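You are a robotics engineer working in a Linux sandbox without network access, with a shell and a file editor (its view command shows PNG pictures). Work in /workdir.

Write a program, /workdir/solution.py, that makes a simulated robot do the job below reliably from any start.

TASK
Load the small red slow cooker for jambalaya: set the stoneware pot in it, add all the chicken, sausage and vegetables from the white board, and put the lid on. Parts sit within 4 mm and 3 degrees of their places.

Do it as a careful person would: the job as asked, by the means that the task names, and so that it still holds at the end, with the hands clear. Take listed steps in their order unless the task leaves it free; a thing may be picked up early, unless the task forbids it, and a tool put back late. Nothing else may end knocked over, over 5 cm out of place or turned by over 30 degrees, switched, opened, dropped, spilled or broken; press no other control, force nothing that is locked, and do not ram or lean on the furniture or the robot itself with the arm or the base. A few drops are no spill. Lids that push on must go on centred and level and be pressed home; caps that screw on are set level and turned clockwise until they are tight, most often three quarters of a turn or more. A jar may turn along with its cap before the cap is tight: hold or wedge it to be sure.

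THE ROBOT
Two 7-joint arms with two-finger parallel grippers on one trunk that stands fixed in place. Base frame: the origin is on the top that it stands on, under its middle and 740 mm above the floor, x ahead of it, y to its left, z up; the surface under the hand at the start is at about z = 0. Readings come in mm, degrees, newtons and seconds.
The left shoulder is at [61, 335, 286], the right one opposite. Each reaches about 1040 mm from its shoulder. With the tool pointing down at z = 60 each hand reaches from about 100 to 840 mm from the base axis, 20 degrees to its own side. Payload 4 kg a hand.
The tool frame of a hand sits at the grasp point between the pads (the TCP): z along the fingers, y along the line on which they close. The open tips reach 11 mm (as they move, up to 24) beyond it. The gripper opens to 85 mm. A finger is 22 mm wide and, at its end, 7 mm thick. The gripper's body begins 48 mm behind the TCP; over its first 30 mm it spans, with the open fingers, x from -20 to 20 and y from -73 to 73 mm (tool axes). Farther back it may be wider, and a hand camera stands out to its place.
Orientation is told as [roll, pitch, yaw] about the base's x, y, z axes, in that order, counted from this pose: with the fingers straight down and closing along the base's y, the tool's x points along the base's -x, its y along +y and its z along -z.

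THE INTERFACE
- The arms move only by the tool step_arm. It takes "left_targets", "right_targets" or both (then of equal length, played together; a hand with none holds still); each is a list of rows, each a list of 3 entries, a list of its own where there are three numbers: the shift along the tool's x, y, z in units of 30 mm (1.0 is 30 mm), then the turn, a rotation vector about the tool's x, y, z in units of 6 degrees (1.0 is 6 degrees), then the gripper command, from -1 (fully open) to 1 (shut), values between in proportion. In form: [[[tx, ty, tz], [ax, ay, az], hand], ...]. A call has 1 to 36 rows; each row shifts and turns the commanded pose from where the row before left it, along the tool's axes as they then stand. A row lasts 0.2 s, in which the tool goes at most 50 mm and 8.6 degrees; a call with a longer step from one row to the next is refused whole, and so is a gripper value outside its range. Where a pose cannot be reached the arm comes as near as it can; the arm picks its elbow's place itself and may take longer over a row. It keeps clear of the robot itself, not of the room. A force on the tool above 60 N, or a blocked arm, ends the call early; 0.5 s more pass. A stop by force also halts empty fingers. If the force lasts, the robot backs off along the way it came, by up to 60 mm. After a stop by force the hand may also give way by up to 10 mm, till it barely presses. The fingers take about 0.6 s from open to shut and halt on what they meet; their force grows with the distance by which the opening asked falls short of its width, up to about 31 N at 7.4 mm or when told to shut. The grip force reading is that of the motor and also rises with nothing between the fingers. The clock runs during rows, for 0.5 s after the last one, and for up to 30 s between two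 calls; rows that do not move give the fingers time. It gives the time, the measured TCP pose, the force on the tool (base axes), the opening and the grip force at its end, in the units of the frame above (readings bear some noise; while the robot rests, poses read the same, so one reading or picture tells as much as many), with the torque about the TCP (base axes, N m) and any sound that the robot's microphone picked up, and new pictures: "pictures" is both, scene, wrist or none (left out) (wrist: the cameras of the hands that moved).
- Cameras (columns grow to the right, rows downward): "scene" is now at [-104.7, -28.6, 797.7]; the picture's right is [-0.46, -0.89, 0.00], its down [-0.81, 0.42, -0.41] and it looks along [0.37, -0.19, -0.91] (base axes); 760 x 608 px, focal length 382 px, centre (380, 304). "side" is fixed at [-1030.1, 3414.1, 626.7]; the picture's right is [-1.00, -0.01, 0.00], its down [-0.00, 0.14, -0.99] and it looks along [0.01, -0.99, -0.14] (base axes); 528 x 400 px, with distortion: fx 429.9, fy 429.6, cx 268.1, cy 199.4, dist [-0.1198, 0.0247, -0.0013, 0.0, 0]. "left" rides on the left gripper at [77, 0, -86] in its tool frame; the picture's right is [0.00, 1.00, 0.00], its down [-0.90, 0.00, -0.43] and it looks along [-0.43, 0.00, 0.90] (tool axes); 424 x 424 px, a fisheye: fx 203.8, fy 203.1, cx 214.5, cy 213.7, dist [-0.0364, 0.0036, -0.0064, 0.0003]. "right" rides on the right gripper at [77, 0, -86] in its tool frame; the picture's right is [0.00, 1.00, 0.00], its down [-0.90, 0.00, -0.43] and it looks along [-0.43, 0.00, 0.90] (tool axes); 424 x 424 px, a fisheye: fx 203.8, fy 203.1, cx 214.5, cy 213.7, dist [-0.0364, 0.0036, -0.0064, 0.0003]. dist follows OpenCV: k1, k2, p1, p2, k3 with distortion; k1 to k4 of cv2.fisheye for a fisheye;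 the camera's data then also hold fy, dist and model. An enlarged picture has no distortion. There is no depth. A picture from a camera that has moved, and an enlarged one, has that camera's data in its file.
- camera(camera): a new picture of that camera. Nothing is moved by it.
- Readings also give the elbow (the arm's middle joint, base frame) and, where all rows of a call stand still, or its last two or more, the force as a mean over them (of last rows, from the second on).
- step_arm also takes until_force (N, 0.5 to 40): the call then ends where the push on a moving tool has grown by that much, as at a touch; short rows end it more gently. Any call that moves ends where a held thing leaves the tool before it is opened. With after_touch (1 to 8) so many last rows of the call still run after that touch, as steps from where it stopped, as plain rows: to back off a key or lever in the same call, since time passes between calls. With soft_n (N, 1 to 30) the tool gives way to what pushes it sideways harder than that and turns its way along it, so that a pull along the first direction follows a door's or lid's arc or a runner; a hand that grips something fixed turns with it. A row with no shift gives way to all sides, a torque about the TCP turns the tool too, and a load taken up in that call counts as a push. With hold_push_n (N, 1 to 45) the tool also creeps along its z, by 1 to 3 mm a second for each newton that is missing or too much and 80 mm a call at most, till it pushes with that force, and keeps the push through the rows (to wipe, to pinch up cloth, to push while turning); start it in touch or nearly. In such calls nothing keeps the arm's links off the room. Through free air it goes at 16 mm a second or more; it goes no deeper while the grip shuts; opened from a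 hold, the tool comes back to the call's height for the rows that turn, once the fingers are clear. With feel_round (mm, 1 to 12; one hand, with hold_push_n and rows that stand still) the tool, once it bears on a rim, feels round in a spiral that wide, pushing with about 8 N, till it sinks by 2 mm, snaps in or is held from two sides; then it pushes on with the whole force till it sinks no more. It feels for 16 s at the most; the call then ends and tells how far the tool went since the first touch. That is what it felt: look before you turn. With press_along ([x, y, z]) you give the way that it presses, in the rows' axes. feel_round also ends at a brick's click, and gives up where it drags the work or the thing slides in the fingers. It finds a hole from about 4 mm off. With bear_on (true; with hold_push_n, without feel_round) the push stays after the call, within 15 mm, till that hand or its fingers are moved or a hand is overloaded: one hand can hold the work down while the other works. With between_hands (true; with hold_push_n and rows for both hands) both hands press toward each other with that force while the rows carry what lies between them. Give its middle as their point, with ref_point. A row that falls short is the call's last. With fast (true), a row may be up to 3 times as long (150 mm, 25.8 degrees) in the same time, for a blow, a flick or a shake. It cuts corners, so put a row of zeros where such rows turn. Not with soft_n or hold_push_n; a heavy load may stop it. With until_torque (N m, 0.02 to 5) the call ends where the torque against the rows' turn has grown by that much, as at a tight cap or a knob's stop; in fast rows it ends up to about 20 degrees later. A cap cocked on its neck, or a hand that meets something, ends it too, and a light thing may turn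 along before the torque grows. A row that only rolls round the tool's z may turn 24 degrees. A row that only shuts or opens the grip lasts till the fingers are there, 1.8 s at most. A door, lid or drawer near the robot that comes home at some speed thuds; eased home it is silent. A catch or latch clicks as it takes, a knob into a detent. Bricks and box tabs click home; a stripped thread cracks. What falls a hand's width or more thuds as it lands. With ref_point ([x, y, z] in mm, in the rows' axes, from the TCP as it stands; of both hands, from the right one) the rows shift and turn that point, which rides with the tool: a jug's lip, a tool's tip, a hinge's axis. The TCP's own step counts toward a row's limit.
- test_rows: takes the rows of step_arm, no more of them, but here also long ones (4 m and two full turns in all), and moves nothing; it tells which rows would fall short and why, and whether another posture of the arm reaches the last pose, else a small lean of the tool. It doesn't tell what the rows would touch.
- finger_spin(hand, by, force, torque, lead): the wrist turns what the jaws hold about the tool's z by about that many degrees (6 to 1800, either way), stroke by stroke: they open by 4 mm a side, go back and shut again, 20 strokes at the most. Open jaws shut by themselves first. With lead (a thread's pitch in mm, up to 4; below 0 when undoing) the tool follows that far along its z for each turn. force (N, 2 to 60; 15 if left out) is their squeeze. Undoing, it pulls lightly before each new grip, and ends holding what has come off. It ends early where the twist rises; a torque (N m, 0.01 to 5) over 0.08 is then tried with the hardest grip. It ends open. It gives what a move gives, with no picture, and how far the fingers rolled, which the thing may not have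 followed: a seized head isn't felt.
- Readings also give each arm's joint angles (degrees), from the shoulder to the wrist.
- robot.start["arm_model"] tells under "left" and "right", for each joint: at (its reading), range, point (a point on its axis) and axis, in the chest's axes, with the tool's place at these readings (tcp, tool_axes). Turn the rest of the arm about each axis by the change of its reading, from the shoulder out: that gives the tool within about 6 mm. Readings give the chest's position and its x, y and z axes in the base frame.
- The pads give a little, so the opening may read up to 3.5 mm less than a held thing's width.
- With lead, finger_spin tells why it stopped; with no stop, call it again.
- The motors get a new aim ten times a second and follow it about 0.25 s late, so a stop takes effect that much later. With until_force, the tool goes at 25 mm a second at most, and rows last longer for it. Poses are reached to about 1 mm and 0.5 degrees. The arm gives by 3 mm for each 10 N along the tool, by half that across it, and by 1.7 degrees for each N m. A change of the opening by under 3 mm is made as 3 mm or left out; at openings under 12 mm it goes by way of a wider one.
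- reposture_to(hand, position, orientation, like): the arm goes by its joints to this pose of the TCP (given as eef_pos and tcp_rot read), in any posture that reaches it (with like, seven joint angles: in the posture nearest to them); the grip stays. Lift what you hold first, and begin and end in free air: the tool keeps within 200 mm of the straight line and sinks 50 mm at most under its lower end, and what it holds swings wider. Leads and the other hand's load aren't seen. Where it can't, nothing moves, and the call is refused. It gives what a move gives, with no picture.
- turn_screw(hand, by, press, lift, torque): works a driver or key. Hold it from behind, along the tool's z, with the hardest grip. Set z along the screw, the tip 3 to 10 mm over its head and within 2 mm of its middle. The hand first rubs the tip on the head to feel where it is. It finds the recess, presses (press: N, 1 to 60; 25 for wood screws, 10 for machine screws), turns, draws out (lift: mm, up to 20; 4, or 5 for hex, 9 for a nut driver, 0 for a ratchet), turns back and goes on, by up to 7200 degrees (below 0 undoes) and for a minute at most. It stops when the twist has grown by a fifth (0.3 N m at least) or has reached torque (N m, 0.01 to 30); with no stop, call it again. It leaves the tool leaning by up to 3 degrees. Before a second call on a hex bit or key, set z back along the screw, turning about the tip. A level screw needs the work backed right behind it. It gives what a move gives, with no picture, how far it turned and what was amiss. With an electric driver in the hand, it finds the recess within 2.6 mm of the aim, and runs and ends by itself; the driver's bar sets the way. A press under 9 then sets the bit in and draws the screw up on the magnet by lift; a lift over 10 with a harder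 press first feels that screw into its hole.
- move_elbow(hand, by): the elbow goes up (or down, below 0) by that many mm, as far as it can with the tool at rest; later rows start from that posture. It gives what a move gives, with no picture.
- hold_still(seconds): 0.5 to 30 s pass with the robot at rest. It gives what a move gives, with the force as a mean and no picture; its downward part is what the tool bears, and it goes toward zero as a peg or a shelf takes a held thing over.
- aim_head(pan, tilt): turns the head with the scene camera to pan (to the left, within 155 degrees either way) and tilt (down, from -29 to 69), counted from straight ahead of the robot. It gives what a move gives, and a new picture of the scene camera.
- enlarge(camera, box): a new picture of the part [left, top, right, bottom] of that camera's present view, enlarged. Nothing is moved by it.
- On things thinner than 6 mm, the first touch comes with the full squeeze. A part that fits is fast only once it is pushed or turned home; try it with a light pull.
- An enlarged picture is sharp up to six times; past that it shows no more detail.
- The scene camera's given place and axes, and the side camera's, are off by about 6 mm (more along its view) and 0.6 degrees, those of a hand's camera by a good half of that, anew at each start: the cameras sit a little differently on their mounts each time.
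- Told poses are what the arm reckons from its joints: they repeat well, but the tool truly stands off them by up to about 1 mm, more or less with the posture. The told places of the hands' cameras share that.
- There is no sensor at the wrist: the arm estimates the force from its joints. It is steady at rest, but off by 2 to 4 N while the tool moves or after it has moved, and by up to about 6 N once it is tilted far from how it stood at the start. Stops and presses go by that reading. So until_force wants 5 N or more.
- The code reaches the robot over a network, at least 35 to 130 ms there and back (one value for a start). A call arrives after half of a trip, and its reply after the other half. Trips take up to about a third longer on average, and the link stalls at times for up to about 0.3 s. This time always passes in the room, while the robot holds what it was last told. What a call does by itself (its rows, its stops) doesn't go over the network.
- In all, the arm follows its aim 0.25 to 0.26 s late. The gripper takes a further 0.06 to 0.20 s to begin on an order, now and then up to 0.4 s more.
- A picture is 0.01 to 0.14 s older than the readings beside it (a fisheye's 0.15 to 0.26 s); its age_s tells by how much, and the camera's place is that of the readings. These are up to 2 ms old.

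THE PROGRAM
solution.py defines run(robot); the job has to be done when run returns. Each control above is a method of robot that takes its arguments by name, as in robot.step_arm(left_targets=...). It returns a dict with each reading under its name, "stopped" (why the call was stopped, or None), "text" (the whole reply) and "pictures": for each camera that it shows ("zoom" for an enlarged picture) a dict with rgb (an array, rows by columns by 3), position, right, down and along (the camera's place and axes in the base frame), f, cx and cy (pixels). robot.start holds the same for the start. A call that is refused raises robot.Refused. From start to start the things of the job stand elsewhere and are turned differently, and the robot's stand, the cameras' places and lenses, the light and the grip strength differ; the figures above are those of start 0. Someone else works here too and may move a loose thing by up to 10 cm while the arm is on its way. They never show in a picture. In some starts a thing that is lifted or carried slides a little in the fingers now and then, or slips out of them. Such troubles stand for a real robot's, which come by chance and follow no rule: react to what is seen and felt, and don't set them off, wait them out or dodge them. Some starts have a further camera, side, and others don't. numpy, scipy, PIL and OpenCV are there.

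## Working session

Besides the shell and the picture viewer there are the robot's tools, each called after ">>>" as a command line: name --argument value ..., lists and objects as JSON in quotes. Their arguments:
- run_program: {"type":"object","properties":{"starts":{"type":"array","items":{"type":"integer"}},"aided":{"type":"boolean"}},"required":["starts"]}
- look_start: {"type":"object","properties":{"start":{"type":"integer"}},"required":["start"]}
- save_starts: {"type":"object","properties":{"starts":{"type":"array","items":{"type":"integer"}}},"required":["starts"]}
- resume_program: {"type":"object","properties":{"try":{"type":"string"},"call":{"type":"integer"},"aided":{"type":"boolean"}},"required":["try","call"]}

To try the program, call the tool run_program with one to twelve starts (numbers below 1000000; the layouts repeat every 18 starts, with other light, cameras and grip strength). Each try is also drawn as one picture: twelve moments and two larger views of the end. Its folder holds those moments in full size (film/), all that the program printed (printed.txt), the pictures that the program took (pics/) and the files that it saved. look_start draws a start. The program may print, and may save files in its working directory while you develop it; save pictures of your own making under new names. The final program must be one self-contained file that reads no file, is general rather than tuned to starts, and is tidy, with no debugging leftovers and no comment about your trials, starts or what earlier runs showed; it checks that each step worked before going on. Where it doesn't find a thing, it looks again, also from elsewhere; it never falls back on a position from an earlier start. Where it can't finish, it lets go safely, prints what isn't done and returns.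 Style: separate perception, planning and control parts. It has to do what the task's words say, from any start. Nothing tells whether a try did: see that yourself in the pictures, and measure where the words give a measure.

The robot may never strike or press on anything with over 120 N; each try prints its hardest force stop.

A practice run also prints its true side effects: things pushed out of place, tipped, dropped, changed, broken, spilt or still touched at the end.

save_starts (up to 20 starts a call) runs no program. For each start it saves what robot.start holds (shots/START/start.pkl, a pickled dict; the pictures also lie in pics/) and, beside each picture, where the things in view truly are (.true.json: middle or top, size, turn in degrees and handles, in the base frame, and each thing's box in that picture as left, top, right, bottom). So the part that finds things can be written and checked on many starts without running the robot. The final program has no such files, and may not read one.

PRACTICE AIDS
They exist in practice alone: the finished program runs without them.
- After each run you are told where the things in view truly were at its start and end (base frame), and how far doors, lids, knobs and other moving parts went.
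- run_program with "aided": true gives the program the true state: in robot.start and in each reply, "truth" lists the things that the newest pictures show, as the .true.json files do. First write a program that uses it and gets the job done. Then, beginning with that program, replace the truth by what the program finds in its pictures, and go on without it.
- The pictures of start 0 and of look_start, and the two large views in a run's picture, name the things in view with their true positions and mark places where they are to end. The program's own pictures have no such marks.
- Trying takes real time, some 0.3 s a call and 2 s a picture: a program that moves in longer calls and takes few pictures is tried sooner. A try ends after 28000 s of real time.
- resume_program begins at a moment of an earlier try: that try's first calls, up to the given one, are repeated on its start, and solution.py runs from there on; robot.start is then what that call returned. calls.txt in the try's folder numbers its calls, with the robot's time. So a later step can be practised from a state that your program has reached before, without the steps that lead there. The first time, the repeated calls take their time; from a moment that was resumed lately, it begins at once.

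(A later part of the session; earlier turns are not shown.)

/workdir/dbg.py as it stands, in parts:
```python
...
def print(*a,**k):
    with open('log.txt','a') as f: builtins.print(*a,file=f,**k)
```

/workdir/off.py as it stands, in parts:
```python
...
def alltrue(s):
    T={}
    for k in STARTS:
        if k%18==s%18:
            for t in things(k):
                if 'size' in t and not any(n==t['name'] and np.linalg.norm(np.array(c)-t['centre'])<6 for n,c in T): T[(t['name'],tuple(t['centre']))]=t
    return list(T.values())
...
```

```bash
cd /workdir && cat src/2_plan.py src/3_control.py src/4_task.py dbg.py exp.py off.py
```

```text
# ---------------------------------------------------------------------------
# Planning
# ---------------------------------------------------------------------------

def tip_reach(opening):
    """How far the finger tips stand beyond the TCP."""
    return 24.0 - 57.0 + np.sqrt(57.0 ** 2 - (opening / 2 - 6.2) ** 2)


def hand_balls(opening):
    """Balls (x, y, z, radius) in the tool frame: the fingers, and the rest of the hand."""
    half, tip = opening / 2, tip_reach(opening)
    fingers = [(x, s * (half + out), tip - back, r)
               for s in (-1, 1) for x in (-6.5, 6.5)
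               for out, back, r in ((3.5, 4.5, 4.5), (4, 14, 5), (5, 25, 6), (7, 36, 7.5))]
    body = [(0, s * y, z, r) for s in (-1, 1)
            for y, z, r in ((half + 13, tip - 50, 15), (38 + 0.42 * half, -58, 18), (42, -82, 21))]
    body += [(0, 0, -72, 26), (0, 0, -102, 38), (0, 0, -135, 42), (78, 0, -97, 21), (52, 0, -103, 13)]
    body += [(58, y, -150, 22) for y in (-28, 0, 28)]
    return np.array(fingers, float), np.array(body, float)


def spin_z(angles):
    c, s, o = np.cos(angles), np.sin(angles), np.zeros_like(angles)
    return np.stack([c, -s, o, s, c, o, o, o, o + 1], -1).reshape(-1, 3, 3)


def spin_y(angles):
    c, s, o = np.cos(angles), np.sin(angles), np.zeros_like(angles)
    return np.stack([c, o, s, o, o + 1, o, -s, o, c], -1).reshape(-1, 3, 3)


class Kinematics:
    """One arm's geometry. All methods work on many postures at once."""

    # Inside these joint ranges the arm follows rows with the least joint motion.
    LOW = np.array([-150.0, -105, -150, 14, -150, -106, -150])
    HIGH = np.array([150.0, 105, 150, 139, 150, 106, 150])
    LINK_R = 46.0

    def __init__(self, start, side):
        model = start["arm_model"][side]
        chest, origin = np.array(start["chest axes"]).T, np.array(start["chest position"])
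        self.at = np.array(model["at"])
        self.points = np.array(model["point"]) @ chest.T + origin
        self.axes = unit(np.array(model["axis"]) @ chest.T)
        self.tcp = chest @ np.array(model["tcp"]) + origin
        self.tool = Rotation.from_matrix(chest @ np.array(model["tool_axes"]).T).as_matrix()
        self.skew = np.array([np.cross(np.eye(3), a) for a in self.axes])
        tcp, tool, points, axes = (v[0] for v in self.forward(np.zeros((1, 7))))
        self.shoulder = at_height(points[0], points[1, 2])
        self.upper, self.fore = points[3, 2] - points[1, 2], points[5, 2] - points[3, 2]
        self.hand = tcp[2] - points[5, 2]
        across = unit(axes[1] * [1, 1, 0])
        self.frame = np.stack([np.cross(across, UP), across, UP], 1)
        self.signs = np.sign([a @ (across if i % 2 else UP) for i, a in enumerate(axes)])
        self.tool_at_zero = self.frame.T @ tool

    def forward(self, q):
        """TCP, tool axes, and a point and the axis of each joint."""
        angle = np.radians(q - self.at)[:, :, None, None]
        spins = np.eye(3) + np.sin(angle) * self.skew + (1 - np.cos(angle)) * (self.skew @ self.skew)
        R, t = np.tile(np.eye(3), (len(q), 1, 1)), np.zeros((len(q), 3))
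        points, axes = [], []
        for i in range(7):
            points.append(R @ self.points[i] + t)
            axes.append(R @ self.axes[i])
            R = R @ spins[:, i]
            t = points[-1] - R @ self.points[i]
        return R @ self.tcp + t, R @ self.tool, np.stack(points, 1), np.stack(axes, 1)

    def pose(self, q):
        p, R, _, _ = self.forward(q[None])
        return Pose(p[0], R[0])

    def settle(self, q, p, R, rounds):
        """Least joint motion from q to the poses; also tells which were reached."""
        for _ in range(rounds + 1):
            now, axes_now, points, axes = self.forward(q)
            error = np.concatenate([(p - now) / 1000, np.cross(axes_now, R, axis=1).sum(2) / 2], 1)
            J = np.concatenate([np.cross(axes, now[:, None] - points) / 1000, axes], 2)
            gain = np.linalg.solve(J.transpose(0, 2, 1) @ J + 1e-5 * np.eye(6), error[..., None])
            q = q + np.clip(np.degrees(J @ gain)[..., 0], -20, 20)
        return q, np.abs(error).max(1) < 2e-3

    def within(self, q):
        return np.all((q >= self.LOW) & (q <= self.HIGH), -1)

    def postures(self, poses, rolls=(-50, -25, 0, 25, 50)):
        """Elbow-up postures for the poses, and for each the index of its pose."""
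        index = np.repeat(np.arange(len(poses)), len(rolls))
        p, R = np.array([a.p for a in poses])[index], np.array([a.R for a in poses])[index]
        wrist = (p - self.hand * R[:, :, 2] - self.shoulder) @ self.frame
        bend = ((wrist ** 2).sum(1) - self.upper ** 2 - self.fore ** 2) / (2 * self.upper * self.fore)
        t4 = np.arccos(np.clip(bend, -1, 1)) * self.signs[3]
        t3 = np.radians(np.tile(rolls, len(poses)).astype(float))
        lower = np.stack([np.sin(t4) * np.cos(t3), np.sin(t4) * np.sin(t3), np.cos(t4)], 1) * self.fore
        out = np.hypot(wrist[:, 0], wrist[:, 1]) * self.signs[3]
        skew = np.arcsin(np.clip(lower[:, 1] / out, -1, 1))
        t1 = np.arctan2(wrist[:, 1] / out, wrist[:, 0] / out) - skew
        t2 = np.arctan2(out * np.cos(skew), wrist[:, 2]) - np.arctan2(lower[:, 0], lower[:, 2] + self.upper)
        forearm = self.frame @ spin_z(t1) @ spin_y(t2) @ spin_z(t3) @ spin_y(t4)
        W = forearm.transpose(0, 2, 1) @ R @ self.tool_at_zero.T
        s = self.signs[5]
        t6 = s * np.arccos(np.clip(W[:, 2, 2], -1, 1))
        t5, t7 = np.arctan2(s * W[:, 1, 2], s * W[:, 0, 2]), np.arctan2(s * W[:, 2, 1], -s * W[:, 2, 0])
        q = wrap(np.degrees(np.stack([t1, t2, t3, t4, t5, t6, t7], 1)) * self.signs)
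        q, reached = self.settle(q, p, R, 3)
        good = reached & self.within(q)
        return q[good], index[good]

    def balls(self, q, opening):
        """Balls of the fingers, of the rest of the hand, and of the arm's links."""
        p, R, points, _ = self.forward(q)
        parts = []
        for local in hand_balls(opening):
            centres = p[:, None] + local[:, :3] @ R.transpose(0, 2, 1)
            parts.append(np.concatenate([centres, np.broadcast_to(local[:, 3:], (len(q), len(local), 1))], 2))
        chain = (points[:, 1], points[:, 3], points[:, 5], p - 175 * R[:, :, 2])
        links = [a + (b - a) * s for a, b, n in zip(chain, chain[1:], (8, 7, 3)) for s in np.arange(1, n + 1) / n]
        radii = np.full((len(q), len(links), 1), self.LINK_R)
        radii[:, (6, 7, 8, 14)] += 12
        return parts + [np.concatenate([np.stack(links, 1), radii], 2)]

    def column(self):
        """Balls of the fixed part, from the table to the shoulder."""
        return np.array([(*self.shoulder[:2], z, 50.0) for z in np.linspace(20, self.shoulder[2], 7)])


def ring_distance(points, centre, inner, outer, top):
    """Distance of points to an upright tube that stands on the table."""
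    r = np.hypot(points[..., 0] - centre[0], points[..., 1] - centre[1])
    side = np.maximum(r - outer, inner - r) if inner else r - outer
    above = points[..., 2] - top
    return np.hypot(np.maximum(side, 0), np.maximum(above, 0)) + np.minimum(np.maximum(side, above), 0)


def ball_distance(points, balls):
    flat = points.reshape(-1, 3)
    squares = (flat ** 2).sum(1)[:, None] - 2 * flat @ balls[:, :3].T + (balls[:, :3] ** 2).sum(1)
    return (np.sqrt(np.maximum(squares, 0)) - balls[:, 3]).min(1).reshape(points.shape[:-1])


MAST = np.array([(0, 0, 15, 54), (0, 0, 55, 48)]
                + [(x, y, 108, 24) for x in range(-100, 70, 20) for y in (-9, 9)]
                + [(-0.2 * z + 20, 0, z, 32) for z in range(130, 700, 35)] + [(-105, 0, 780, 90)], float)


@dataclass
class Obstacles:
    """What the arms must keep off, as simple solids."""
    back_wall: float
    side_wall: float
    leaflets: list = field(default_factory=list)
    tubes: list = field(default_factory=list)
    balls: list = field(default_factory=list)

    def distance(self, points):
        x, y, z = np.moveaxis(points, -1, 0)
        nearest = np.minimum(self.back_wall - x, y - self.side_wall)
        slant = np.hypot(LEAFLET_TOP, LEAFLET_DEPTH)
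        for a, b in self.leaflets:
            along = unit(b - a)
            s = (x - a[0]) * along[0] + (y - a[1]) * along[1]
            behind = (x - a[0]) * along[1] - (y - a[1]) * along[0]
            face = np.maximum((z * LEAFLET_DEPTH - behind * LEAFLET_TOP) / slant, z - LEAFLET_TOP)
            beside = np.maximum(-s, s - np.linalg.norm(b - a))
            nearest = np.minimum(nearest, np.maximum(face, beside))
        for tube in self.tubes:
            nearest = np.minimum(nearest, ring_distance(points, *tube))
        return np.minimum(nearest, ball_distance(points, np.vstack([MAST, *self.balls])))


@dataclass
class Plan:
    """A chosen route. The hand rises to lead[0], then crosses to lead[1], by the path's postures if there are any."""
    index: int
    lead: list
    path: list
    route: list
    score: float


class Planner:
    """Finds postures and paths for one arm among obstacles."""

    # Room that the links want more than the hand does.
    LINK_MARGIN = 12.0

    def __init__(self, kinematics, obstacles, opening):
        self.kin, self.obstacles, self.opening = kinematics, obstacles, opening

    def room(self, q, fingers=True):
        """Least free space around the arm in each posture."""
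        tips, hand, links = self.kin.balls(q, self.opening)
        body = np.concatenate([hand, links + [0, 0, 0, self.LINK_MARGIN]], 1)
        free = np.minimum(self.obstacles.distance(body[..., :3]), body[..., 2] - 20) - body[..., 3]
        outer = np.concatenate([hand, links[:, -4:]], 1)
        own = ball_distance(outer[..., :3], self.kin.column()) - outer[..., 3] - self.LINK_MARGIN
        folded = np.linalg.norm(hand[:, :, None, :3] - links[:, None, :5, :3], axis=3).min(2) - hand[..., 3]
        least = np.min([free.min(1), own.min(1), folded.min(1) - self.kin.LINK_R - self.LINK_MARGIN], 0)
        if fingers:
            least = np.minimum(least, (self.obstacles.distance(tips[..., :3]) - tips[..., 3]).min(1))
        return least

    def follow(self, q, routes, fingers=True):
        """Foresees how postures follow straight rows through their routes of poses.

        Returns the last postures and the least room on the way (-inf where out of reach).
        """
        least = self.room(q, fingers)
        p, R, _, _ = self.kin.forward(q)
        for poses in zip(*routes):
            shift = np.array([a.p for a in poses]) - p
            spin = Rotation.from_matrix(np.array([a.R for a in poses]) @ R.transpose(0, 2, 1)).as_rotvec()
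            steps = int(np.ceil(max(np.linalg.norm(shift, axis=1).max() / 25,
                                    np.linalg.norm(spin, axis=1).max() / 0.12, 1)))
            part = Rotation.from_rotvec(spin / steps).as_matrix()
            for _ in range(steps):
                p, R = p + shift / steps, part @ R
                before = q
                q, reached = self.kin.settle(q, p, R, 2)
                sound = reached & self.kin.within(q) & (np.abs(q - before).max(1) < 25)
                least = np.where(sound, np.minimum(least, self.room(q, fingers)), -np.inf)
        return q, least

    def sweep_room(self, a, b, lowest):
        """Least room on the straight joint path from a to b; the TCP has to stay above lowest."""
        q = np.linspace(a, b, int(np.abs(b - a).max() / 2.5) + 2)
        if self.kin.forward(q)[0][:, 2].min() < lowest:
            return -np.inf
        return self.room(q).min()

    def path(self, start, goal, wanted=20.0):
        """Postures that lead from start to goal by straight joint paths, or None."""
        ends = np.array([start, goal])
        needed = min(wanted, self.room(ends).min() - 3)
        lowest = min(self.kin.forward(ends)[0][:, 2].min() - 15, 120)

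        def clear(a, b):
            return bool(self.sweep_room(a, b, lowest) >= needed)

        if clear(start, goal):
            return [goal]
        random = np.random.default_rng(0)
        for spread in (12, 25, 45):
            share = random.uniform(0, 1, (400, 1))
            vias = start + share * (goal - start) + random.normal(0, spread, (400, 7))
            vias = np.clip(vias, self.kin.LOW, self.kin.HIGH)
            vias = vias[(self.room(vias) > needed + 10) & (self.kin.forward(vias)[0][:, 2] > lowest + 30)]
            vias = vias[np.argsort(np.linalg.norm(vias - start, axis=1) + np.linalg.norm(vias - goal, axis=1))][:60]
            firsts, lasts = [], []
            for via in vias:
                first, last = clear(start, via), clear(via, goal)
                if first and last:
                    return [via, goal]
                firsts += [via] * first
                lasts += [via] * last
            for a, b in itertools.product(firsts[:8], lasts[:8]):
                if clear(a, b):
                    return [a, b, goal]
        return None

    def choose(self, now, routes, costs, wanted=15.0, fingers=True, safe=SAFE_HEIGHT):
        """The best of some routes of poses, with the way to its first pose; None if all are blocked."""
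        here = self.kin.pose(now)
        leads = [[here.shifted(UP * max(safe - here.p[2], 0)), first.shifted(UP * max(safe - first.p[2], 0))]
                 for first, *_ in routes]
        q, index = self.kin.postures([lead[1] for lead in leads])
        raised, _ = self.follow(now[None], [leads[0][:1]])
        straight, lead_room = self.follow(np.repeat(raised, len(routes), 0), [lead[1:] for lead in leads])
        direct = np.flatnonzero(lead_room >= min(wanted, self.room(raised)[0] - 1))
        q, index = np.vstack([straight[direct], q]), np.r_[direct, index]
        free = self.room(q) > 3
        q, index, by_rows = q[free], index[free], (np.arange(len(q)) < len(direct))[free]
        if not len(q):
            return None
        _, room = self.follow(q, [routes[i] for i in index], fingers)
        effort = np.abs(q - now).max(1) * np.where(by_rows, 0.02, 0.05) + 3 * ~by_rows + 0.02 * np.abs(q[:, 2])
        score = np.minimum(room, wanted) - effort - np.asarray(costs)[index]
        for j in [j for j in np.argsort(-score) if room[j] > 1][:5]:
            path = [] if by_rows[j] else self.path(raised[0], q[j])
            if path is not None:
                return Plan(index[j], leads[index[j]], path, routes[index[j]], score[j])
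        return None


def pointing_down(yaw):
    return turn(UP, yaw) @ TOOL_DOWN


def camera_pose(eye, R):
    """Tool pose with these axes that puts the hand camera at the eye."""
    return Pose(eye - R @ CAMERA_AT, R)


def rim_grip(centre, azimuth, lean, flip):
    """Tool pose that pinches the pot's rim with the outer finger tip under the flange, on the wall."""
    out, s, c = heading(azimuth), np.sin(np.radians(lean)), np.cos(np.radians(lean))
    along, across = -s * out - c * UP, c * out - s * UP
    flange = (POT_R - 0.6) * out + (POT_FLANGE + 0.6) * UP
    inner = max((POT_INNER_R * out + POT_LEDGE * UP, POT_RECESS_R * out + POT_TOP * UP), key=lambda v: -v @ across)
    width = (flange - inner) @ across
    depth = (POT_R - 0.6 - POT_BODY_R) / (s - POT_TAPER * c)
    tcp = flange + (depth - tip_reach(width)) * along - width / 2 * across
    y = across * flip
    return Pose(centre + tcp, np.stack([np.cross(y, along), y, along], 1)), width


# ---------------------------------------------------------------------------
# Control
# ---------------------------------------------------------------------------

class Link:
    """Calls the robot and keeps its latest readings."""

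    def __init__(self, robot):
        self.robot, self.latest = robot, robot.start

    def call(self, control, **arguments):
        reply = getattr(self.robot, control)(**arguments)
        if "left_eef_pos" in reply:
            self.latest = reply
        return reply


class Arm:
    """Moves one arm and its gripper, and keeps track of the commanded pose."""

    MAX_ROWS = 36

    def __init__(self, link, side):
        self.link, self.side = link, side
        self.kin = Kinematics(link.robot.start, side)
        self.camera = Camera()
        self.aim, self.opening = self.pose, FULL_OPENING

    def reading(self, name):
        return np.array(self.link.latest[f"{self.side}_{name}"], float)

    @property
    def pose(self):
        R = Rotation.from_euler("xyz", self.reading("tcp_rot"), degrees=True).as_matrix()
        return Pose(self.reading("eef_pos"), R @ TOOL_DOWN)

    @property
    def q(self):
        return self.reading("joint angles")

    @property
    def width(self):
        return float(self.reading("gripper_width"))

    def row(self, start, end, opening):
        spin = Rotation.from_matrix(start.R.T @ end.R).as_rotvec(degrees=True)
        return [(start.R.T @ (end.p - start.p) / 30).tolist(), (spin / 6).tolist(),
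                float(np.clip(1 - 2 * opening / FULL_OPENING, -1, 1))]

    def play(self, poses, openings, **options):
        """One row per pose. Returns why the arm stopped early, or None."""
        for first in range(0, len(poses), self.MAX_ROWS):
            part = slice(first, first + self.MAX_ROWS)
            rows = [self.row(*step) for step in zip([self.aim] + poses[part], poses[part], openings[part])]
            reply = self.link.call("step_arm", **{f"{self.side}_targets": rows}, **options)
            self.opening = openings[part][-1]
            trouble = reply["stopped"] or ("out of reach" if "out of reach" in reply["text"] else None)
            self.aim = self.pose if trouble else poses[part][-1]
            if trouble:
                return trouble
        return None

    def move(self, *route, speed=150.0, spin=30.0, opening=None, rest=0, **options):
        """Straight rows through the route's poses, eased in and out (mm and degrees a second)."""
        poses, last = [], self.aim
        for goal in route:
            distance, angle = last.gap(goal)
            if distance < 0.2 and angle < 0.1 and opening is None:
                continue
            count = int(np.ceil(5 * max(distance / speed, angle / spin, 0.01)))
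            steps = np.ones(count) if count < 2 else np.r_[0.5, np.ones(count - 1), 0.5]
            poses += [last.toward(goal, share) for share in np.cumsum(steps) / steps.sum()]
            last = goal
        poses += [last] * rest
        return self.play(poses, [self.opening if opening is None else opening] * len(poses), **options)

    def grip(self, opening, rest=2):
        self.play([self.aim] * rest, [opening] * rest)
        return self.width

    def force(self):
        """Mean force on the tool at rest."""
        self.link.call("hold_still", seconds=0.5)
        return self.reading("force")

    def look(self):
        """A picture of the hand camera, taken at rest."""
        self.link.call("hold_still", seconds=0.5)
        return View(self.link.call("camera", camera=self.side)["pictures"][self.side], self.camera)

    def sync(self):
        """Takes the measured pose for the commanded one; for a hand that bears no load."""
        pose = self.pose
        self.aim = Pose(pose.p, self.aim.R if self.aim.gap(pose)[1] < 1 else pose.R)

    def approach(self, plan, speed=200.0, spin=38.0):
        """Brings the hand to the first pose of a plan. Returns why the arm stopped early, or None."""
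        raised, above = plan.lead
        route = [self.aim.shifted(raised.p - self.kin.pose(self.q).p), above, plan.route[0]]
        if plan.path:
            trouble = self.move(route[0], speed=speed) or self.travel(plan.path)
            if trouble:
                return trouble
            route = route[1:]
        return self.move(*route, speed=speed, spin=spin)

    def travel(self, path):
        """Goes by the joints through the postures. Returns why the arm stopped early, or None."""
        for goal in path:
            start = self.q
            legs = int(np.ceil(np.abs(goal - start).max() / 45 + 1e-6))
            for q in np.linspace(start, goal, legs + 1)[1:]:
                pose = self.kin.pose(q)
                angles = Rotation.from_matrix(pose.R @ TOOL_DOWN).as_euler("xyz", degrees=True)
                try:
                    reply = self.link.call("reposture_to", hand=self.side, position=pose.p.tolist(),
                                           orientation=angles.tolist(), like=q.tolist())
                except self.link.robot.Refused as refusal:
                    return str(refusal)
                self.aim = self.pose if reply["stopped"] else pose
                if reply["stopped"]:
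                    return reply["stopped"]
        return None




# ---------------------------------------------------------------------------
# The job
# ---------------------------------------------------------------------------

@dataclass
class Vessel:
    """A round thing: the middle of its foot, and the direction of its handles."""
    centre: np.ndarray
    yaw: float = None


class Job:
    def __init__(self, robot):
        self.link = Link(robot)
        self.arms = {side: Arm(self.link, side) for side in SIDES}
        self.parked = set()
        self.views = [View(robot.start["pictures"][side], arm.camera) for side, arm in self.arms.items()]
        self.walls = find_walls(self.views)
        self.leaflets, self.cooker, self.pot, self.lid = [], None, None, None

    def other(self, arm):
        return self.arms[SIDES[1 - SIDES.index(arm.side)]]

    def planner(self, arm, opening=None):
        other = self.other(arm)
        balls = [other.kin.column()] + [part[0] for part in other.kin.balls(other.q[None], other.opening)]
        tubes = []
        if self.cooker:
            tubes += [(self.cooker.centre, 0, COOKER_R + 3, COOKER_TOP)]
        if self.pot:
            tubes += [(self.pot.centre, 0, POT_LUG_R, POT_TOP)]
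        return Planner(arm.kin, Obstacles(*self.walls, self.leaflets, tubes, balls), arm.opening if opening is None else opening)

    def go(self, arm, poses, costs=None, safe=SAFE_HEIGHT):
        """Brings the hand to the best of some poses. Returns its index, or None."""
        costs = np.zeros(len(poses)) if costs is None else costs
        plan = self.planner(arm).choose(arm.q, [[pose] for pose in poses], costs, wanted=30.0, safe=safe)
        if plan is None:
            return None
        self.parked.discard(arm.side)
        arm.sync()
        trouble = arm.approach(plan)
        print('go',arm.side,len(plan.path),round(plan.score,1),trouble);show(arm)
        return None if trouble else plan.index

    def park(self, arm):
        if arm.side in self.parked:
            return
        outward = np.sign(arm.kin.shoulder[1])
        azimuths = outward * np.arange(0, 91, 10.0)
        poses = [Pose(at_height(arm.kin.shoulder + 290 * heading(a), 330), pointing_down(a + 180)) for a in azimuths]
        if self.go(arm, poses, -0.2 * np.abs(azimuths), safe=330) is not None:
            self.parked.add(arm.side)

    def look_from(self, arm, eye, yaws=range(0, 360, 30), safe=SAFE_HEIGHT):
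        self.park(self.other(arm))
        if self.go(arm, [camera_pose(eye, pointing_down(yaw)) for yaw in yaws], safe=safe) is None:
            return None
        return arm.look()

    def survey(self):
        ys = np.arange(self.walls[1] + 180, 480, 230.0)
        for side, part in (("left", ys[ys > -60][::-1]), ("right", ys[ys <= -60][::-1])):
            for n, y in enumerate(part):
                for x in (170.0, 420.0)[::1 if n % 2 else -1]:
                    view = self.look_from(self.arms[side], np.array([x, y, 470.0]), safe=330)
                    if view:
                        self.views.append(view)
                        self.walls = find_walls(self.views)
np.set_printoptions(precision=1,suppress=True,linewidth=200)
STD=('time_s','left_','right_','chest','head pan','stops so')
def extra(r): return ' | '.join(l for l in r['text'].split('\n') if not l.startswith(STD) and 'joints allow' not in l)
def show(a,tag=''):
    r=a.link.latest;h=a.side
    print(tag,h[0],r['time_s'],r[h+'_eef_pos'],r[h+'_tcp_rot'],'aimerr',np.round(a.aim.gap(a.pose),2),'F',r[h+'_force'],'M',r[h+'_moment'],'w',r[h+'_gripper_width'],r[h+'_grasp_force'],'q',r[h+'_joint angles'],extra(r))
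def truth(r,name):
    t=r['truth'];t=t['things'] if isinstance(t,dict) else t
    return [a for a in t if name in a['name']]
def snap(link,h,P,half):
    if h=='scene': c=link.robot.start['pictures']['scene']
    else:
        p=np.array(link.latest[h+'_eef_pos']);R=Rotation.from_euler('xyz',link.latest[h+'_tcp_rot'],degrees=True).as_matrix()@TOOL_DOWN
        c=dict(position=p+R@[77,0,-86.],right=R@[0,1,0.],down=R@[-.903,0,-.43],along=R@[-.43,0,.903],cx=214,cy=214,f=204,model='fisheye',rgb=np.zeros((424,424)))
    d=np.array(P,float)-c['position'];x,y,z=d@c['right'],d@c['down'],d@c['along'];r=np.hypot(x,y)+1e-9;t=np.arctan2(r,z)
    if c.get('model')=='fisheye': u,v=c['cx']+c['f']*t*(1-.036*t*t)*x/r,c['cy']+c['f']*t*(1-.036*t*t)*y/r
    else: u,v=c['cx']+c['f']*x/z,c['cy']+c['f']*y/z
    H,W=c['rgb'].shape[:2];u=np.clip(u,half,W-half);v=np.clip(v,half,H-half)
    return link.robot.enlarge(camera=h,box=[int(u-half),int(v-half),int(u+half),int(v+half)])
def down(yaw): return turn(UP,yaw)@TOOL_DOWN
def resumed(robot,s):
    import pickle
    S=pickle.load(open(f'/workdir/shots/{s}/start.pkl','rb'))
    print('resume keys',[k for k in robot.start if k in('arm_model','pictures','chest axes')], list(robot.start.get('pictures',{})))
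    robot.start.setdefault('arm_model',S['arm_model'])
    if 'scene' not in robot.start.get('pictures',{}): robot.start['pictures']=S['pictures']
def potp(r,tag='',name='pot'):
    for t in truth(r,name): print('     ',tag,t['name'],t['centre'],t.get('yaw'),t.get('tilt'),t.get('handles'))
import builtins
def print(*a,**k):
    with open('log.txt','a') as f: builtins.print(*a,file=f,**k)
import json,time
def run(robot):
    t0=time.time();job=Job(robot);L,R=job.arms['left'],job.arms['right'];print(job.walls)
    T={};tags=[]
    call=job.link.call
    def c2(n,**k):
        r=call(n,**k)
        if n=='camera':
            tags.append(TAG[0])
            for t in truth(r,''):
                if 'size' in t:
                    key=[k for k in T if k[0]==t['name'] and np.linalg.norm(np.array(k[1])-t['centre'])<8]
                    T[key[0] if key else (t['name'],tuple(t['centre']))]=t
        return r
    TAG=['survey'];job.link.call=c2
    job.survey();print('survey',time.time()-t0,job.walls)
    g=lambda n:[t for t in T.values() if n in t['name']]
    k=g('slow cooker')[-1];p=g('stoneware')[-1];l=g('small glass')[-1]
    for t in g('leaflet'):
        c=np.array(t['centre']);a=heading(t['yaw']+180);n=np.array([a[1],-a[0],0]);job.leaflets.append(((c-96*n-210*a)[:2],(c-96*n+210*a)[:2]))
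    kc=at_height(k['centre'],0)+8*heading(k['yaw']-90);job.cooker=Vessel(kc);job.pot=Vessel(at_height(p['centre'],0))
    TAG[0]='pot';job.look_from(R,at_height(p['centre'],340))
    TAG[0]='handle'
    for s in (1,-1): job.look_from(R,at_height(kc+s*110*heading(k['yaw']),400))
    TAG[0]='cooker'
    for y in (range(60,121,15),range(240,301,15)): job.look_from(R,at_height(kc,340),y)
    TAG[0]='lid';job.look_from(R,at_height(l['centre'],260))
    TAG[0]='food'
    F=[t for t in T.values() if t['name'].split()[-1] in('piece','chunk','wedge')]
    for t in sorted(F,key=lambda t:t['centre'][1]):
        job.look_from(R if t['centre'][1]<-40 else L,at_height(t['centre'],235))
    json.dump(dict(tags=tags,things=list(T.values())),open('meta.json','w'))
    print('done',time.time()-t0,len(F),job.link.latest['time_s'])
import numpy as np,cv2,os,pickle,json,glob,time
exec(''.join(open(f'/workdir/src/{n}.py').read() for n in('0_head','1_perception','2_plan','3_control')))
from lay import things
np.set_printoptions(precision=1,suppress=True,linewidth=200)
STARTS=sorted(int(s) for s in os.listdir('/workdir/shots'))
def start(s): return pickle.load(open(f'/workdir/shots/{s}/start.pkl','rb'))
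def alltrue(s):
    T={}
    for k in STARTS:
        if k%18==s%18:
            for t in things(k):
                if 'size' in t and not any(n==t['name'] and np.linalg.norm(np.array(c)-t['centre'])<6 for n,c in T): T[(t['name'],tuple(t['centre']))]=t
    return list(T.values())
def tr(T,n): return [t for t in T if n in t['name']]
def paint(c):
    l=np.nan_to_num(c,nan=-5)+[4.5,0,-.33]
    return np.clip(np.exp(l@np.linalg.inv(COLOUR_AXES).T),0,255).astype(np.uint8)[::-1,::-1,::-1].copy()
def loadpic(f):
    d=json.load(open(f.replace('.png','.json')));d['rgb']=cv2.imread(f)[:,:,::-1].copy();return d
def loadrun(d):
    s=int(d.split('start')[-1]);cams={h:Camera() for h in SIDES};out=[]
    fs=[f for f in sorted(glob.glob(d+'/pics/*.png'),key=lambda f:int(os.path.basename(f).split('_')[0])) if f.endswith(('left.png','right.png'))]
    m=json.load(open(d+'/meta.json'));tags=['start']*2+m['tags']
    for f,t in zip(fs,tags):
        h='left' if 'left' in f else 'right';v=View(loadpic(f),cams[h]);v.tag=t;v.side=h;v.file=f;out.append(v)
    return s,out,m['things']
RUNS=[d for d in sorted(glob.glob('/workdir/runs/01[123]_*')) if os.path.exists(d+'/meta.json')]
def food(T): return [t for t in T if t['name'].split()[-1] in('piece','chunk','wedge')]
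```

```bash
cd /workdir && ls runs && cat runs/006_start5/solution.py | tail -70; cat summ.py mont.py lay.py; cat shots/0/pics/000_scene.true.json | head -c 3000
```

```text
002_start0
003_start0
004_start5
005_start5
006_start5
007_start5
008_start5
011_start18
011_start34
012_start11
012_start13
012_start19
012_start20
012_start21
012_start24
012_start26
012_start32
012_start35
012_start40

np.set_printoptions(precision=1,suppress=True,linewidth=200)
STD=('time_s','left_','right_','chest','head pan','stops so')
def extra(r): return ' | '.join(l for l in r['text'].split('\n') if not l.startswith(STD) and 'joints allow' not in l)
def show(a,tag=''):
    r=a.link.latest;h=a.side
    print(tag,h[0],r['time_s'],r[h+'_eef_pos'],r[h+'_tcp_rot'],'aimerr',np.round(a.aim.gap(a.pose),2),'F',r[h+'_force'],'M',r[h+'_moment'],'w',r[h+'_gripper_width'],r[h+'_grasp_force'],'q',r[h+'_joint angles'],extra(r))
def truth(r,name):
    t=r['truth'];t=t['things'] if isinstance(t,dict) else t
    return [a for a in t if name in a['name']]
def snap(link,h,P,half):
    if h=='scene': c=link.robot.start['pictures']['scene']
    else:
        p=np.array(link.latest[h+'_eef_pos']);R=Rotation.from_euler('xyz',link.latest[h+'_tcp_rot'],degrees=True).as_matrix()@TOOL_DOWN
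        c=dict(position=p+R@[77,0,-86.],right=R@[0,1,0.],down=R@[-.903,0,-.43],along=R@[-.43,0,.903],cx=214,cy=214,f=204,model='fisheye',rgb=np.zeros((424,424)))
    d=np.array(P,float)-c['position'];x,y,z=d@c['right'],d@c['down'],d@c['along'];r=np.hypot(x,y)+1e-9;t=np.arctan2(r,z)
    if c.get('model')=='fisheye': u,v=c['cx']+c['f']*t*(1-.036*t*t)*x/r,c['cy']+c['f']*t*(1-.036*t*t)*y/r
    else: u,v=c['cx']+c['f']*x/z,c['cy']+c['f']*y/z
    H,W=c['rgb'].shape[:2];u=np.clip(u,half,W-half);v=np.clip(v,half,H-half)
    return link.robot.enlarge(camera=h,box=[int(u-half),int(v-half),int(u+half),int(v+half)])
def down(yaw): return turn(UP,yaw)@TOOL_DOWN
import time
def goto(arm,other,obst,pose=None,q=None):
    ob=Obstacles(obst.back_wall,obst.side_wall,obst.leaflets,obst.tubes,[other.kin.column(),arm.kin.column()[:1]*[1,1,1,0]]+[b[0] for b in other.kin.balls(other.q[None],other.opening)])
    pl=Planner(arm.kin,ob,arm.opening)
    if q is None:
        qs,_=arm.kin.postures([pose]);rm=pl.room(qs)
        q=qs[np.argmax(np.minimum(rm,40)-.05*np.abs(qs-arm.q).max(1)-.2*np.abs(qs[:,2]))]
    path=pl.path(arm.q,q);t=arm.link.latest['time_s'];d=np.abs(q-arm.q).max()
    print('path',len(path),'travel',arm.travel(path),'dq',d,'dt',arm.link.latest['time_s']-t,'qerr',arm.q-q);show(arm,'goto')
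def run(robot):
    link=Link(robot);L,R=Arm(link,'left'),Arm(link,'right')
    c=np.array([315,-614,0.]);yaw=31;k=np.array([362,-290,0.]);kyaw=90
    leaf=[(np.array([546,-686.]),np.array([546,-266.])),(np.array([546,-25.]),np.array([546,395.]))]
    ob=Obstacles(745,-748,leaf,[(k,0,COOKER_R+5,COOKER_TOP),(k,0,COOKER_HANDLE_R,COOKER_HANDLE_Z)])
    goto(L,R,ob,Pose(np.array([330,250,330.]),down(180)))
    lean=40;t0=time.time()
    routes=[];meta=[]
    for rel in list(range(28,153,8))+list(range(208,333,8)):
        for flip in(-1,1):
            g,w=rim_grip(c,yaw+rel,lean,flip)
            for dy in (wrap(kyaw-yaw,180),wrap(kyaw-yaw,180)-180*np.sign(wrap(kyaw-yaw,180))):
                put=rim_grip(k+UP*(POT_SEAT+25),yaw+rel+dy,lean,flip)[0]
                up=g.shifted(UP*150);ov=put.shifted(UP*90)
                mid=rim_grip((c+k)/2+UP*150,yaw+rel+dy/2,lean,flip)[0]
                routes.append([g.shifted(-70*g.R[:,2]),g,up,mid,ov,put]);meta.append((rel,flip,dy,w))
    pl=Planner(R.kin,ob,45)
    qs,ix=R.kin.postures([r[0] for r in routes])
    qe,room=pl.follow(qs,[routes[i][1:] for i in ix],fingers=False)
    print('plan',time.time()-t0,len(qs))
    for j in np.argsort(-room)[:10]: print(meta[ix[j]],room[j].round(),qs[j],qe[j])
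    j=np.argmax(room);rt=routes[ix[j]];rel,flip,dy,w=meta[ix[j]]
    R.grip(50)
    goto(R,L,ob,q=qs[j])
    snap(link,'right',c+96*UP,130)
    R.move(rt[1],speed=60);show(R,'at')
    R.grip(0,4);show(R,'shut');print(R.force())
    r=snap(link,'right',rt[1].p,50);print(truth(r,'pot'))
    for dz in(8,25):
        R.move(rt[1].shifted(UP*dz),speed=20,rest=2);show(R,'lift')
        r=snap(link,'right',rt[1].p+UP*dz,50);print(truth(r,'pot'))
    for i in range(2):
        link.call('hold_still',seconds=4);show(R,'hold')
        r=link.call('camera',camera='right');print(truth(r,'pot'))
    R.move(rt[2],speed=60);show(R,'up')
    r=snap(link,'scene',c+200*UP,80);print(truth(r,'pot'))
    R.move(rt[3],rt[4],speed=80,spin=15,rest=2);show(R,'over')
    r=link.call('camera',camera='right');print(truth(r,'pot'))
    r=snap(link,'scene',k+170*UP,80)
    r=snap(link,'scene',R.pose.p,40)
import json,glob,pickle,sys
for s in map(int,sys.argv[1:]):
    things={}
    for f in sorted(glob.glob(f'shots/{s}/pics/*.true.json')):
        for t in json.load(open(f))['things']:
            things[(t['name'],tuple(t.get('centre',t.get('top',[]))))]=t
    st=pickle.load(open(f'shots/{s}/start.pkl','rb'))
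    print('=== start',s,'L',st['left_eef_pos'],'R',st['right_eef_pos'],'head',st.get('head pan, tilt'),list(st['pictures']),st['pictures']['scene']['position'], st['chest position'] if 'chest position' in st else None)
    food=[]
    for (n,c),t in sorted(things.items()):
        if 'size' not in t: print('   ??',t); continue
        if n.split()[-1] in('piece','chunk','wedge'):
            food.append(f"{n[:3]}({c[0]:.0f},{c[1]:.0f},{c[2]:.0f}{' t%d'%t['tilt'] if t['tilt'] else ''})")
        else: print('   ',n,[int(x) for x in c],[int(x) for x in t['size']],t['yaw'],t['tilt'])
    print('   ',len(food),' '.join(food))
import sys,cv2,numpy as np,os
out=sys.argv[1]; cols=int(sys.argv[2]); sc=float(sys.argv[3]); G=float(os.environ.get('G',1))
ims=[cv2.imread(f) for f in sys.argv[4:]]
ims=[cv2.resize(i,None,fx=sc,fy=sc,interpolation=cv2.INTER_CUBIC if sc>1 else cv2.INTER_AREA) for i in ims]
ims=[(255*(i/255.)**(1/G)).astype(np.uint8) for i in ims]
h=max(i.shape[0] for i in ims); w=max(i.shape[1] for i in ims)
rows=(len(ims)+cols-1)//cols
M=np.zeros((rows*h,cols*w,3),np.uint8)
for k,i in enumerate(ims):
    r,c=divmod(k,cols); M[r*h:r*h+i.shape[0],c*w:c*w+i.shape[1]]=i
    if os.environ.get('L'): cv2.putText(M,'/'.join(sys.argv[4+k].replace('/pics','').split('/')[-2:])[:-4],(c*w+3,r*h+12),0,.4,(0,255,255))
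cv2.imwrite(out,M)
import json,glob,pickle,numpy as np
def things(s):
    T={}
    for f in sorted(glob.glob(f'shots/{s}/pics/*.true.json')):
        for t in json.load(open(f))['things']:
            T[(t['name'],tuple(t.get('centre',t.get('top',[]))))]=t
    return list(T.values())
if __name__=='__main__':
  for s in range(18):
    T=things(s);st=pickle.load(open(f'shots/{s}/start.pkl','rb'))
    g=lambda n:[(int(t['centre'][0]),int(t['centre'][1]),int(t['yaw'])) for t in T if n in t['name'] and 'size' in t]
    F=np.array([t['centre'] for t in T if t['name'].split()[-1] in('piece','chunk','wedge')])
    print(s,'pot',g('stoneware'),'ck',g('slow cooker'),'lid',g('small glass'),'bd',g('board'),'leaf',g('leaflet'),len(F),'x',F[:,0].min(),F[:,0].max(),'y',F[:,1].min(),F[:,1].max(),'L',np.round(st['left_eef_pos']),'R',np.round(st['right_eef_pos']))
{"time_s": 0.0, "things": [{"name": "small red slow cooker", "centre": [306.0, -190.0, 59.0], "size": [268.0, 240.0, 118.0], "yaw": -90.0, "tilt": 0, "foot_top_z": [0.0, 118.0], "box": [295, 206, 417, 319]}, {"name": "black stoneware pot", "centre": [286.0, -476.0, 48.0], "size": [254.0, 216.0, 96.0], "yaw": -84.0, "tilt": 0, "foot_top_z": [0.0, 96.0], "handles": [[273.0, -359.0, 91.0], [299.0, -593.0, 91.0]], "box": [421, 173, 521, 262]}, {"name": "chicken piece", "centre": [333.0, 53.0, 20.0], "size": [34.0, 29.0, 24.0], "yaw": -175.0, "tilt": 0, "foot_top_z": [8.0, 33.0], "box": [245, 297, 261, 314]}, {"name": "chicken piece", "centre": [307.0, 1.0, 20.0], "size": [34.0, 29.0, 24.0], "yaw": -146.0, "tilt": 0, "foot_top_z": [8.0, 33.0], "box": [271, 297, 288, 312]}, {"name": "tomato chunk", "centre": [336.0, 107.0, 18.0], "size": [30.0, 27.0, 21.0], "yaw": 9.0, "tilt": 0, "foot_top_z": [8.0, 29.0], "box": [221, 307, 238, 324]},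 {"name": "tomato chunk", "centre": [240.0, 5.0, 18.0], "size": [30.0, 27.0, 21.0], "yaw": 173.0, "tilt": 0, "foot_top_z": [8.0, 29.0], "box": [282, 323, 297, 340]}, {"name": "celery piece", "centre": [84.0, 42.0, 9.0], "size": [32.0, 30.0, 18.0], "yaw": 159.0, "tilt": 0, "foot_top_z": [0.0, 18.0], "box": [296, 397, 310, 415]}, {"name": "celery piece", "centre": [49.0, 135.0, 9.0], "size": [32.0, 30.0, 18.0], "yaw": 154.0, "tilt": 0, "foot_top_z": [0.0, 18.0], "box": [257, 435, 275, 454]}, {"name": "bell pepper piece", "centre": [221.0, 131.0, 17.0], "size": [32.0, 30.0, 18.0], "yaw": 9.0, "tilt": 0, "foot_top_z": [8.0, 26.0], "box": [227, 356, 248, 377]}, {"name": "onion wedge", "centre": [420.0, 147.0, 10.0], "size": [31.0, 29.0, 21.0], "yaw": 121.0, "tilt": 0, "foot_top_z": [0.0, 21.0], "box": [193, 286, 209, 302]}, {"name": "sausage piece", "centre": [151.0, 111.0, 17.0], "size": [28.0, 28.0, 24.0], "yaw": 82.0, "tilt": 24, "foot_top_z": [-1.0, 34.0], "box": [250, 383, 265, 399]}, {"name": "sausage piece", "centre": [390.0, 207.0, 12.0], "size": [28.0, 28.0, 24.0], "yaw": -101.0, "tilt": 0, "foot_top_z": [0.0, 24.0], "box": [171, 307, 188, 322]}, {"name": "sausage piece", "centre": [244.0, 178.0, 20.0], "size": [28.0, 28.0, 24.0], "yaw": -101.0, "tilt": 0, "foot_top_z": [8.0, 32.0], "box": [202, 358, 219, 374]}, {"name": "small glass lid", "centre": [504.0, -46.0, 26.0], "size": [192.0, 192.0, 51.0], "yaw": -95.0, "tilt": 0, "foot_top_z": [0.0, 51.0], "handles": [[504.0, -46.0, 43.0]], "box": [230, 203, 308, 269]}, {"name": "jambalaya leaflet", "centre": [561.0, -405.0, 133.0], "size": [420.0, 193.0, 265.0], "yaw": -86.0, "tilt": 0, "foot_top_z": [0.0, 265.0], "box": [287, 28, 471, 214]}, {"name": "white cutting board", "centre": [256.0, 98.0, 4.0], "size": [250.0, 190.0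, 8.0], "yaw": -90.0, "tilt": 0, "foot_top_z": [0.0, 8.0], "box": [179, 288, 317, 412]}]}
```

View /workdir/start0/pics/000_scene.png

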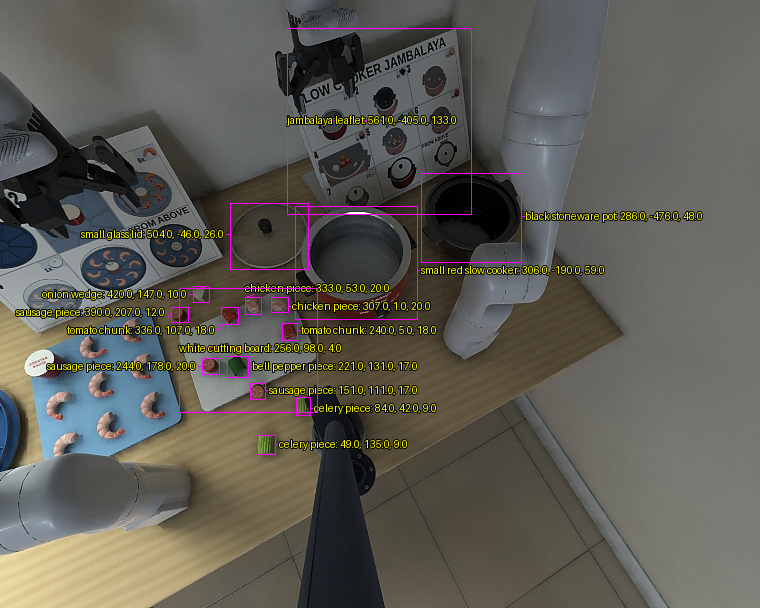

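```bash
cd /workdir && cat t1.py; echo -------; cat t2.py; echo ------; python - <<'E'
from off import *
for s in range(18):
    T=alltrue(s)
    g=lambda n:[(int(t['centre'][0]),int(t['centre'][1]),int(t['yaw'])) for t in T if n in t['name']]
    print(s,'pot',g('stoneware'),'ck',g('slow cooker'),'lid',g('small glass'),'bd',g('board'),'lf',g('leaflet'))
E
```

```text
from off import *
ims=[];good=[];bad=[]
for d in RUNS:
    s,V,T=loadrun(d);k=tr(T,'slow cooker')[0];kc=at_height(k['centre'],0)+8*heading(k['yaw']-90);p=tr(T,'stoneware')[0]
    F=food(T);S=[v for v in V if v.tag in('start','survey')];W=find_walls(S)
    st=start(s);cols=[Kinematics(st,h).column() for h in SIDES]
    ob=Obstacles(*W,[(a,b) for a,b in find_leaflets(S,W[0]) if a[1]<400],[(kc,0,116,120),(np.array(p['centre']),0,112,100)],cols)
    for v in V:
        if v.tag=='start':continue
        for pc in find_pieces(v,Grid.around(v.eye,min(340,v.eye[2]*.8),2.),15):
            if pc.kind!='onion' or ob.distance(np.linspace(pc.centre,v.eye,40)[:30]).min()<0: continue
            ok=level_distance(pc.centre,tr(T,'onion')[0]['centre'])<14
            G=Grid.around(pc.centre,40,1.);a=v.sample(G.points(15));r=np.linalg.norm(G.points(15)-pc.centre,axis=2)
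            i=np.nanmedian(a[r<8],0);o=a[(r>22)&(r<27)]
            (good if ok else bad).append([i[1]-np.nanmedian(o[:,1]),np.nanmean(np.abs(o[:,2]-i[2])>.06),np.nanstd(a[r<8][:,2]),i[0]-np.nanpercentile(o[:,0],30),cv2.contourArea(pc.outline)/1000])
            if not ok: ims.append(paint(a))
np.set_printoptions(precision=3)
print(np.percentile(good,[0,3,10,50,90,100],axis=0),len(good));print(np.array(bad))
ims+=[ims[0]*0]*(-len(ims)%12);im=np.vstack([np.hstack(ims[i:i+12]) for i in range(0,len(ims),12)]);cv2.imwrite('v/a.png',cv2.resize(im,None,fx=1.5,fy=1.5))
-------
from off import *
D=[]
for d in RUNS:
    s,V,T=loadrun(d);k=tr(T,'slow cooker')[0];kc=at_height(k['centre'],0)+8*heading(k['yaw']-90)
    V=[v for v in V if v.side=='right' and v.tag!='start']
    C=[find_circle(v,114,116,is_white,near=kc) for v in V]
    D.append((kc,[c for c in C if c and c.share>.5],V,T))
for r in (113.5,114.5,115,114):
    out=[]
    for kc,C,V,T in D:
        cam=C[0].view.camera;cam.mount=np.zeros(6)
        c,m=calibrate(cam,C,r);out.append(np.r_[cam.mount,(c-kc)[:2],m])
    o=np.array(out);print(r,'mean',np.round(o.mean(0),2).tolist(),'sd',np.round(o.std(0),2).tolist())
for name,R,Z,test,sig in(('stoneware',108,90,is_black,backdrop),('small glass',96,4,is_glass,warmth)):
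    out=[]
    for kc,C,V,T in D:
        t=tr(T,name)[0];P=[find_circle(v,R,Z,test,sig,near=t['centre']) for v in V];P=[c for c in P if c and c.share>.5 and level_distance(c.view.eye,c.centre)<200]
        f=lambda x:np.concatenate([np.linalg.norm(c.view.on_level(c.sights,x[3])[:,:2]-x[:2],axis=1)-x[2] for c in P])
        x=optimize.least_squares(f,[*t['centre'][:2],R,Z]);out.append(np.r_[x.x-[*t['centre'][:2],0,0],len(P),x.fun.std()])
    print(name);print(np.array(out).T)
------
0 pot [(286, -476, -84)] ck [(306, -190, -90)] lid [(504, -46, -95)] bd [(256, 98, -90)] lf [(561, -405, -86), (592, 285, -90)]
1 pot [(320, -481, -138)] ck [(356, -140, -90)] lid [(567, 5, -99)] bd [] lf [(634, -331, -90), (642, 335, -90)]
2 pot [(242, -705, -7)] ck [(304, -391, -83)] lid [(555, -243, -90)] bd [] lf [(642, 85, -90), (620, -619, -90)]
3 pot [(265, -552, -100)] ck [(264, -250, -86)] lid [(509, -95, -81)] bd [(256, 48, -90)] lf [(579, -447, -85), (592, 235, -90)]
4 pot [(368, -611, 26)] ck [(356, -290, -90)] lid [(548, -149, -100)] bd [] lf [(642, -490, -90), (642, 185, -90)]
5 pot [(315, -614, 31)] ck [(354, -290, -90)] lid [(548, -142, -95)] bd [(306, -2, -90)] lf [(642, 185, -90), (642, -476, -90)]
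6 pot [(263, -520, 11)] ck [(306, -240, -90)] lid [(541, -111, -87)] bd [] lf [(592, 235, -90), (586, -452, -94)]
7 pot [(264, -494, 106)] ck [(356, -190, -90)] lid [(539, -57, -92)] bd [] lf [(642, 285, -90)]
8 pot [(217, -573, -170)] ck [(356, -290, -90)] lid [(574, -150, -95)] bd [(306, -2, -90)] lf [(642, 185, -90), (606, -487, -93)]
9 pot [(271, -484, -89)] ck [(356, -190, -90)] lid [(587, -60, -88)] bd [(306, 98, -90)] lf [(634, -407, -91), (642, 285, -90)]
10 pot [(186, -590, -92)] ck [(356, -290, -90)] lid [(571, -150, -99)] bd [(306, -2, -90)] lf [(642, 185, -90)]
11 pot [(320, -592, 9)] ck [(301, -284, -88)] lid [(523, -157, -90)] bd [] lf [(584, -493, -92), (592, 185, -90)]
12 pot [(293, -460, -38)] ck [(340, -136, -93)] lid [(537, -8, -85)] bd [(306, 148, -90)] lf [(642, 335, -90)]
13 pot [(387, -570, 2)] ck [(310, -291, -84)] lid [(582, -147, 93)] bd [] lf [(643, -478, -89)]
14 pot [(372, -535, -10)] ck [(351, -252, -90)] lid [(576, -102, -99)] bd [] lf [(642, 235, -90), (642, -440, -90)]
15 pot [(343, -520, 151)] ck [(356, -190, -90)] lid [(528, -25, -90)] bd [] lf [(642, 285, -90)]
16 pot [(343, -413, 168)] ck [(228, -102, 97)] lid [(542, 59, -82)] bd [(313, 193, -93)] lf []
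17 pot [(304, -911, 144)] ck [(234, -592, -171)] lid [(604, -450, -81)] bd [] lf [(642, -115, -90)]
```

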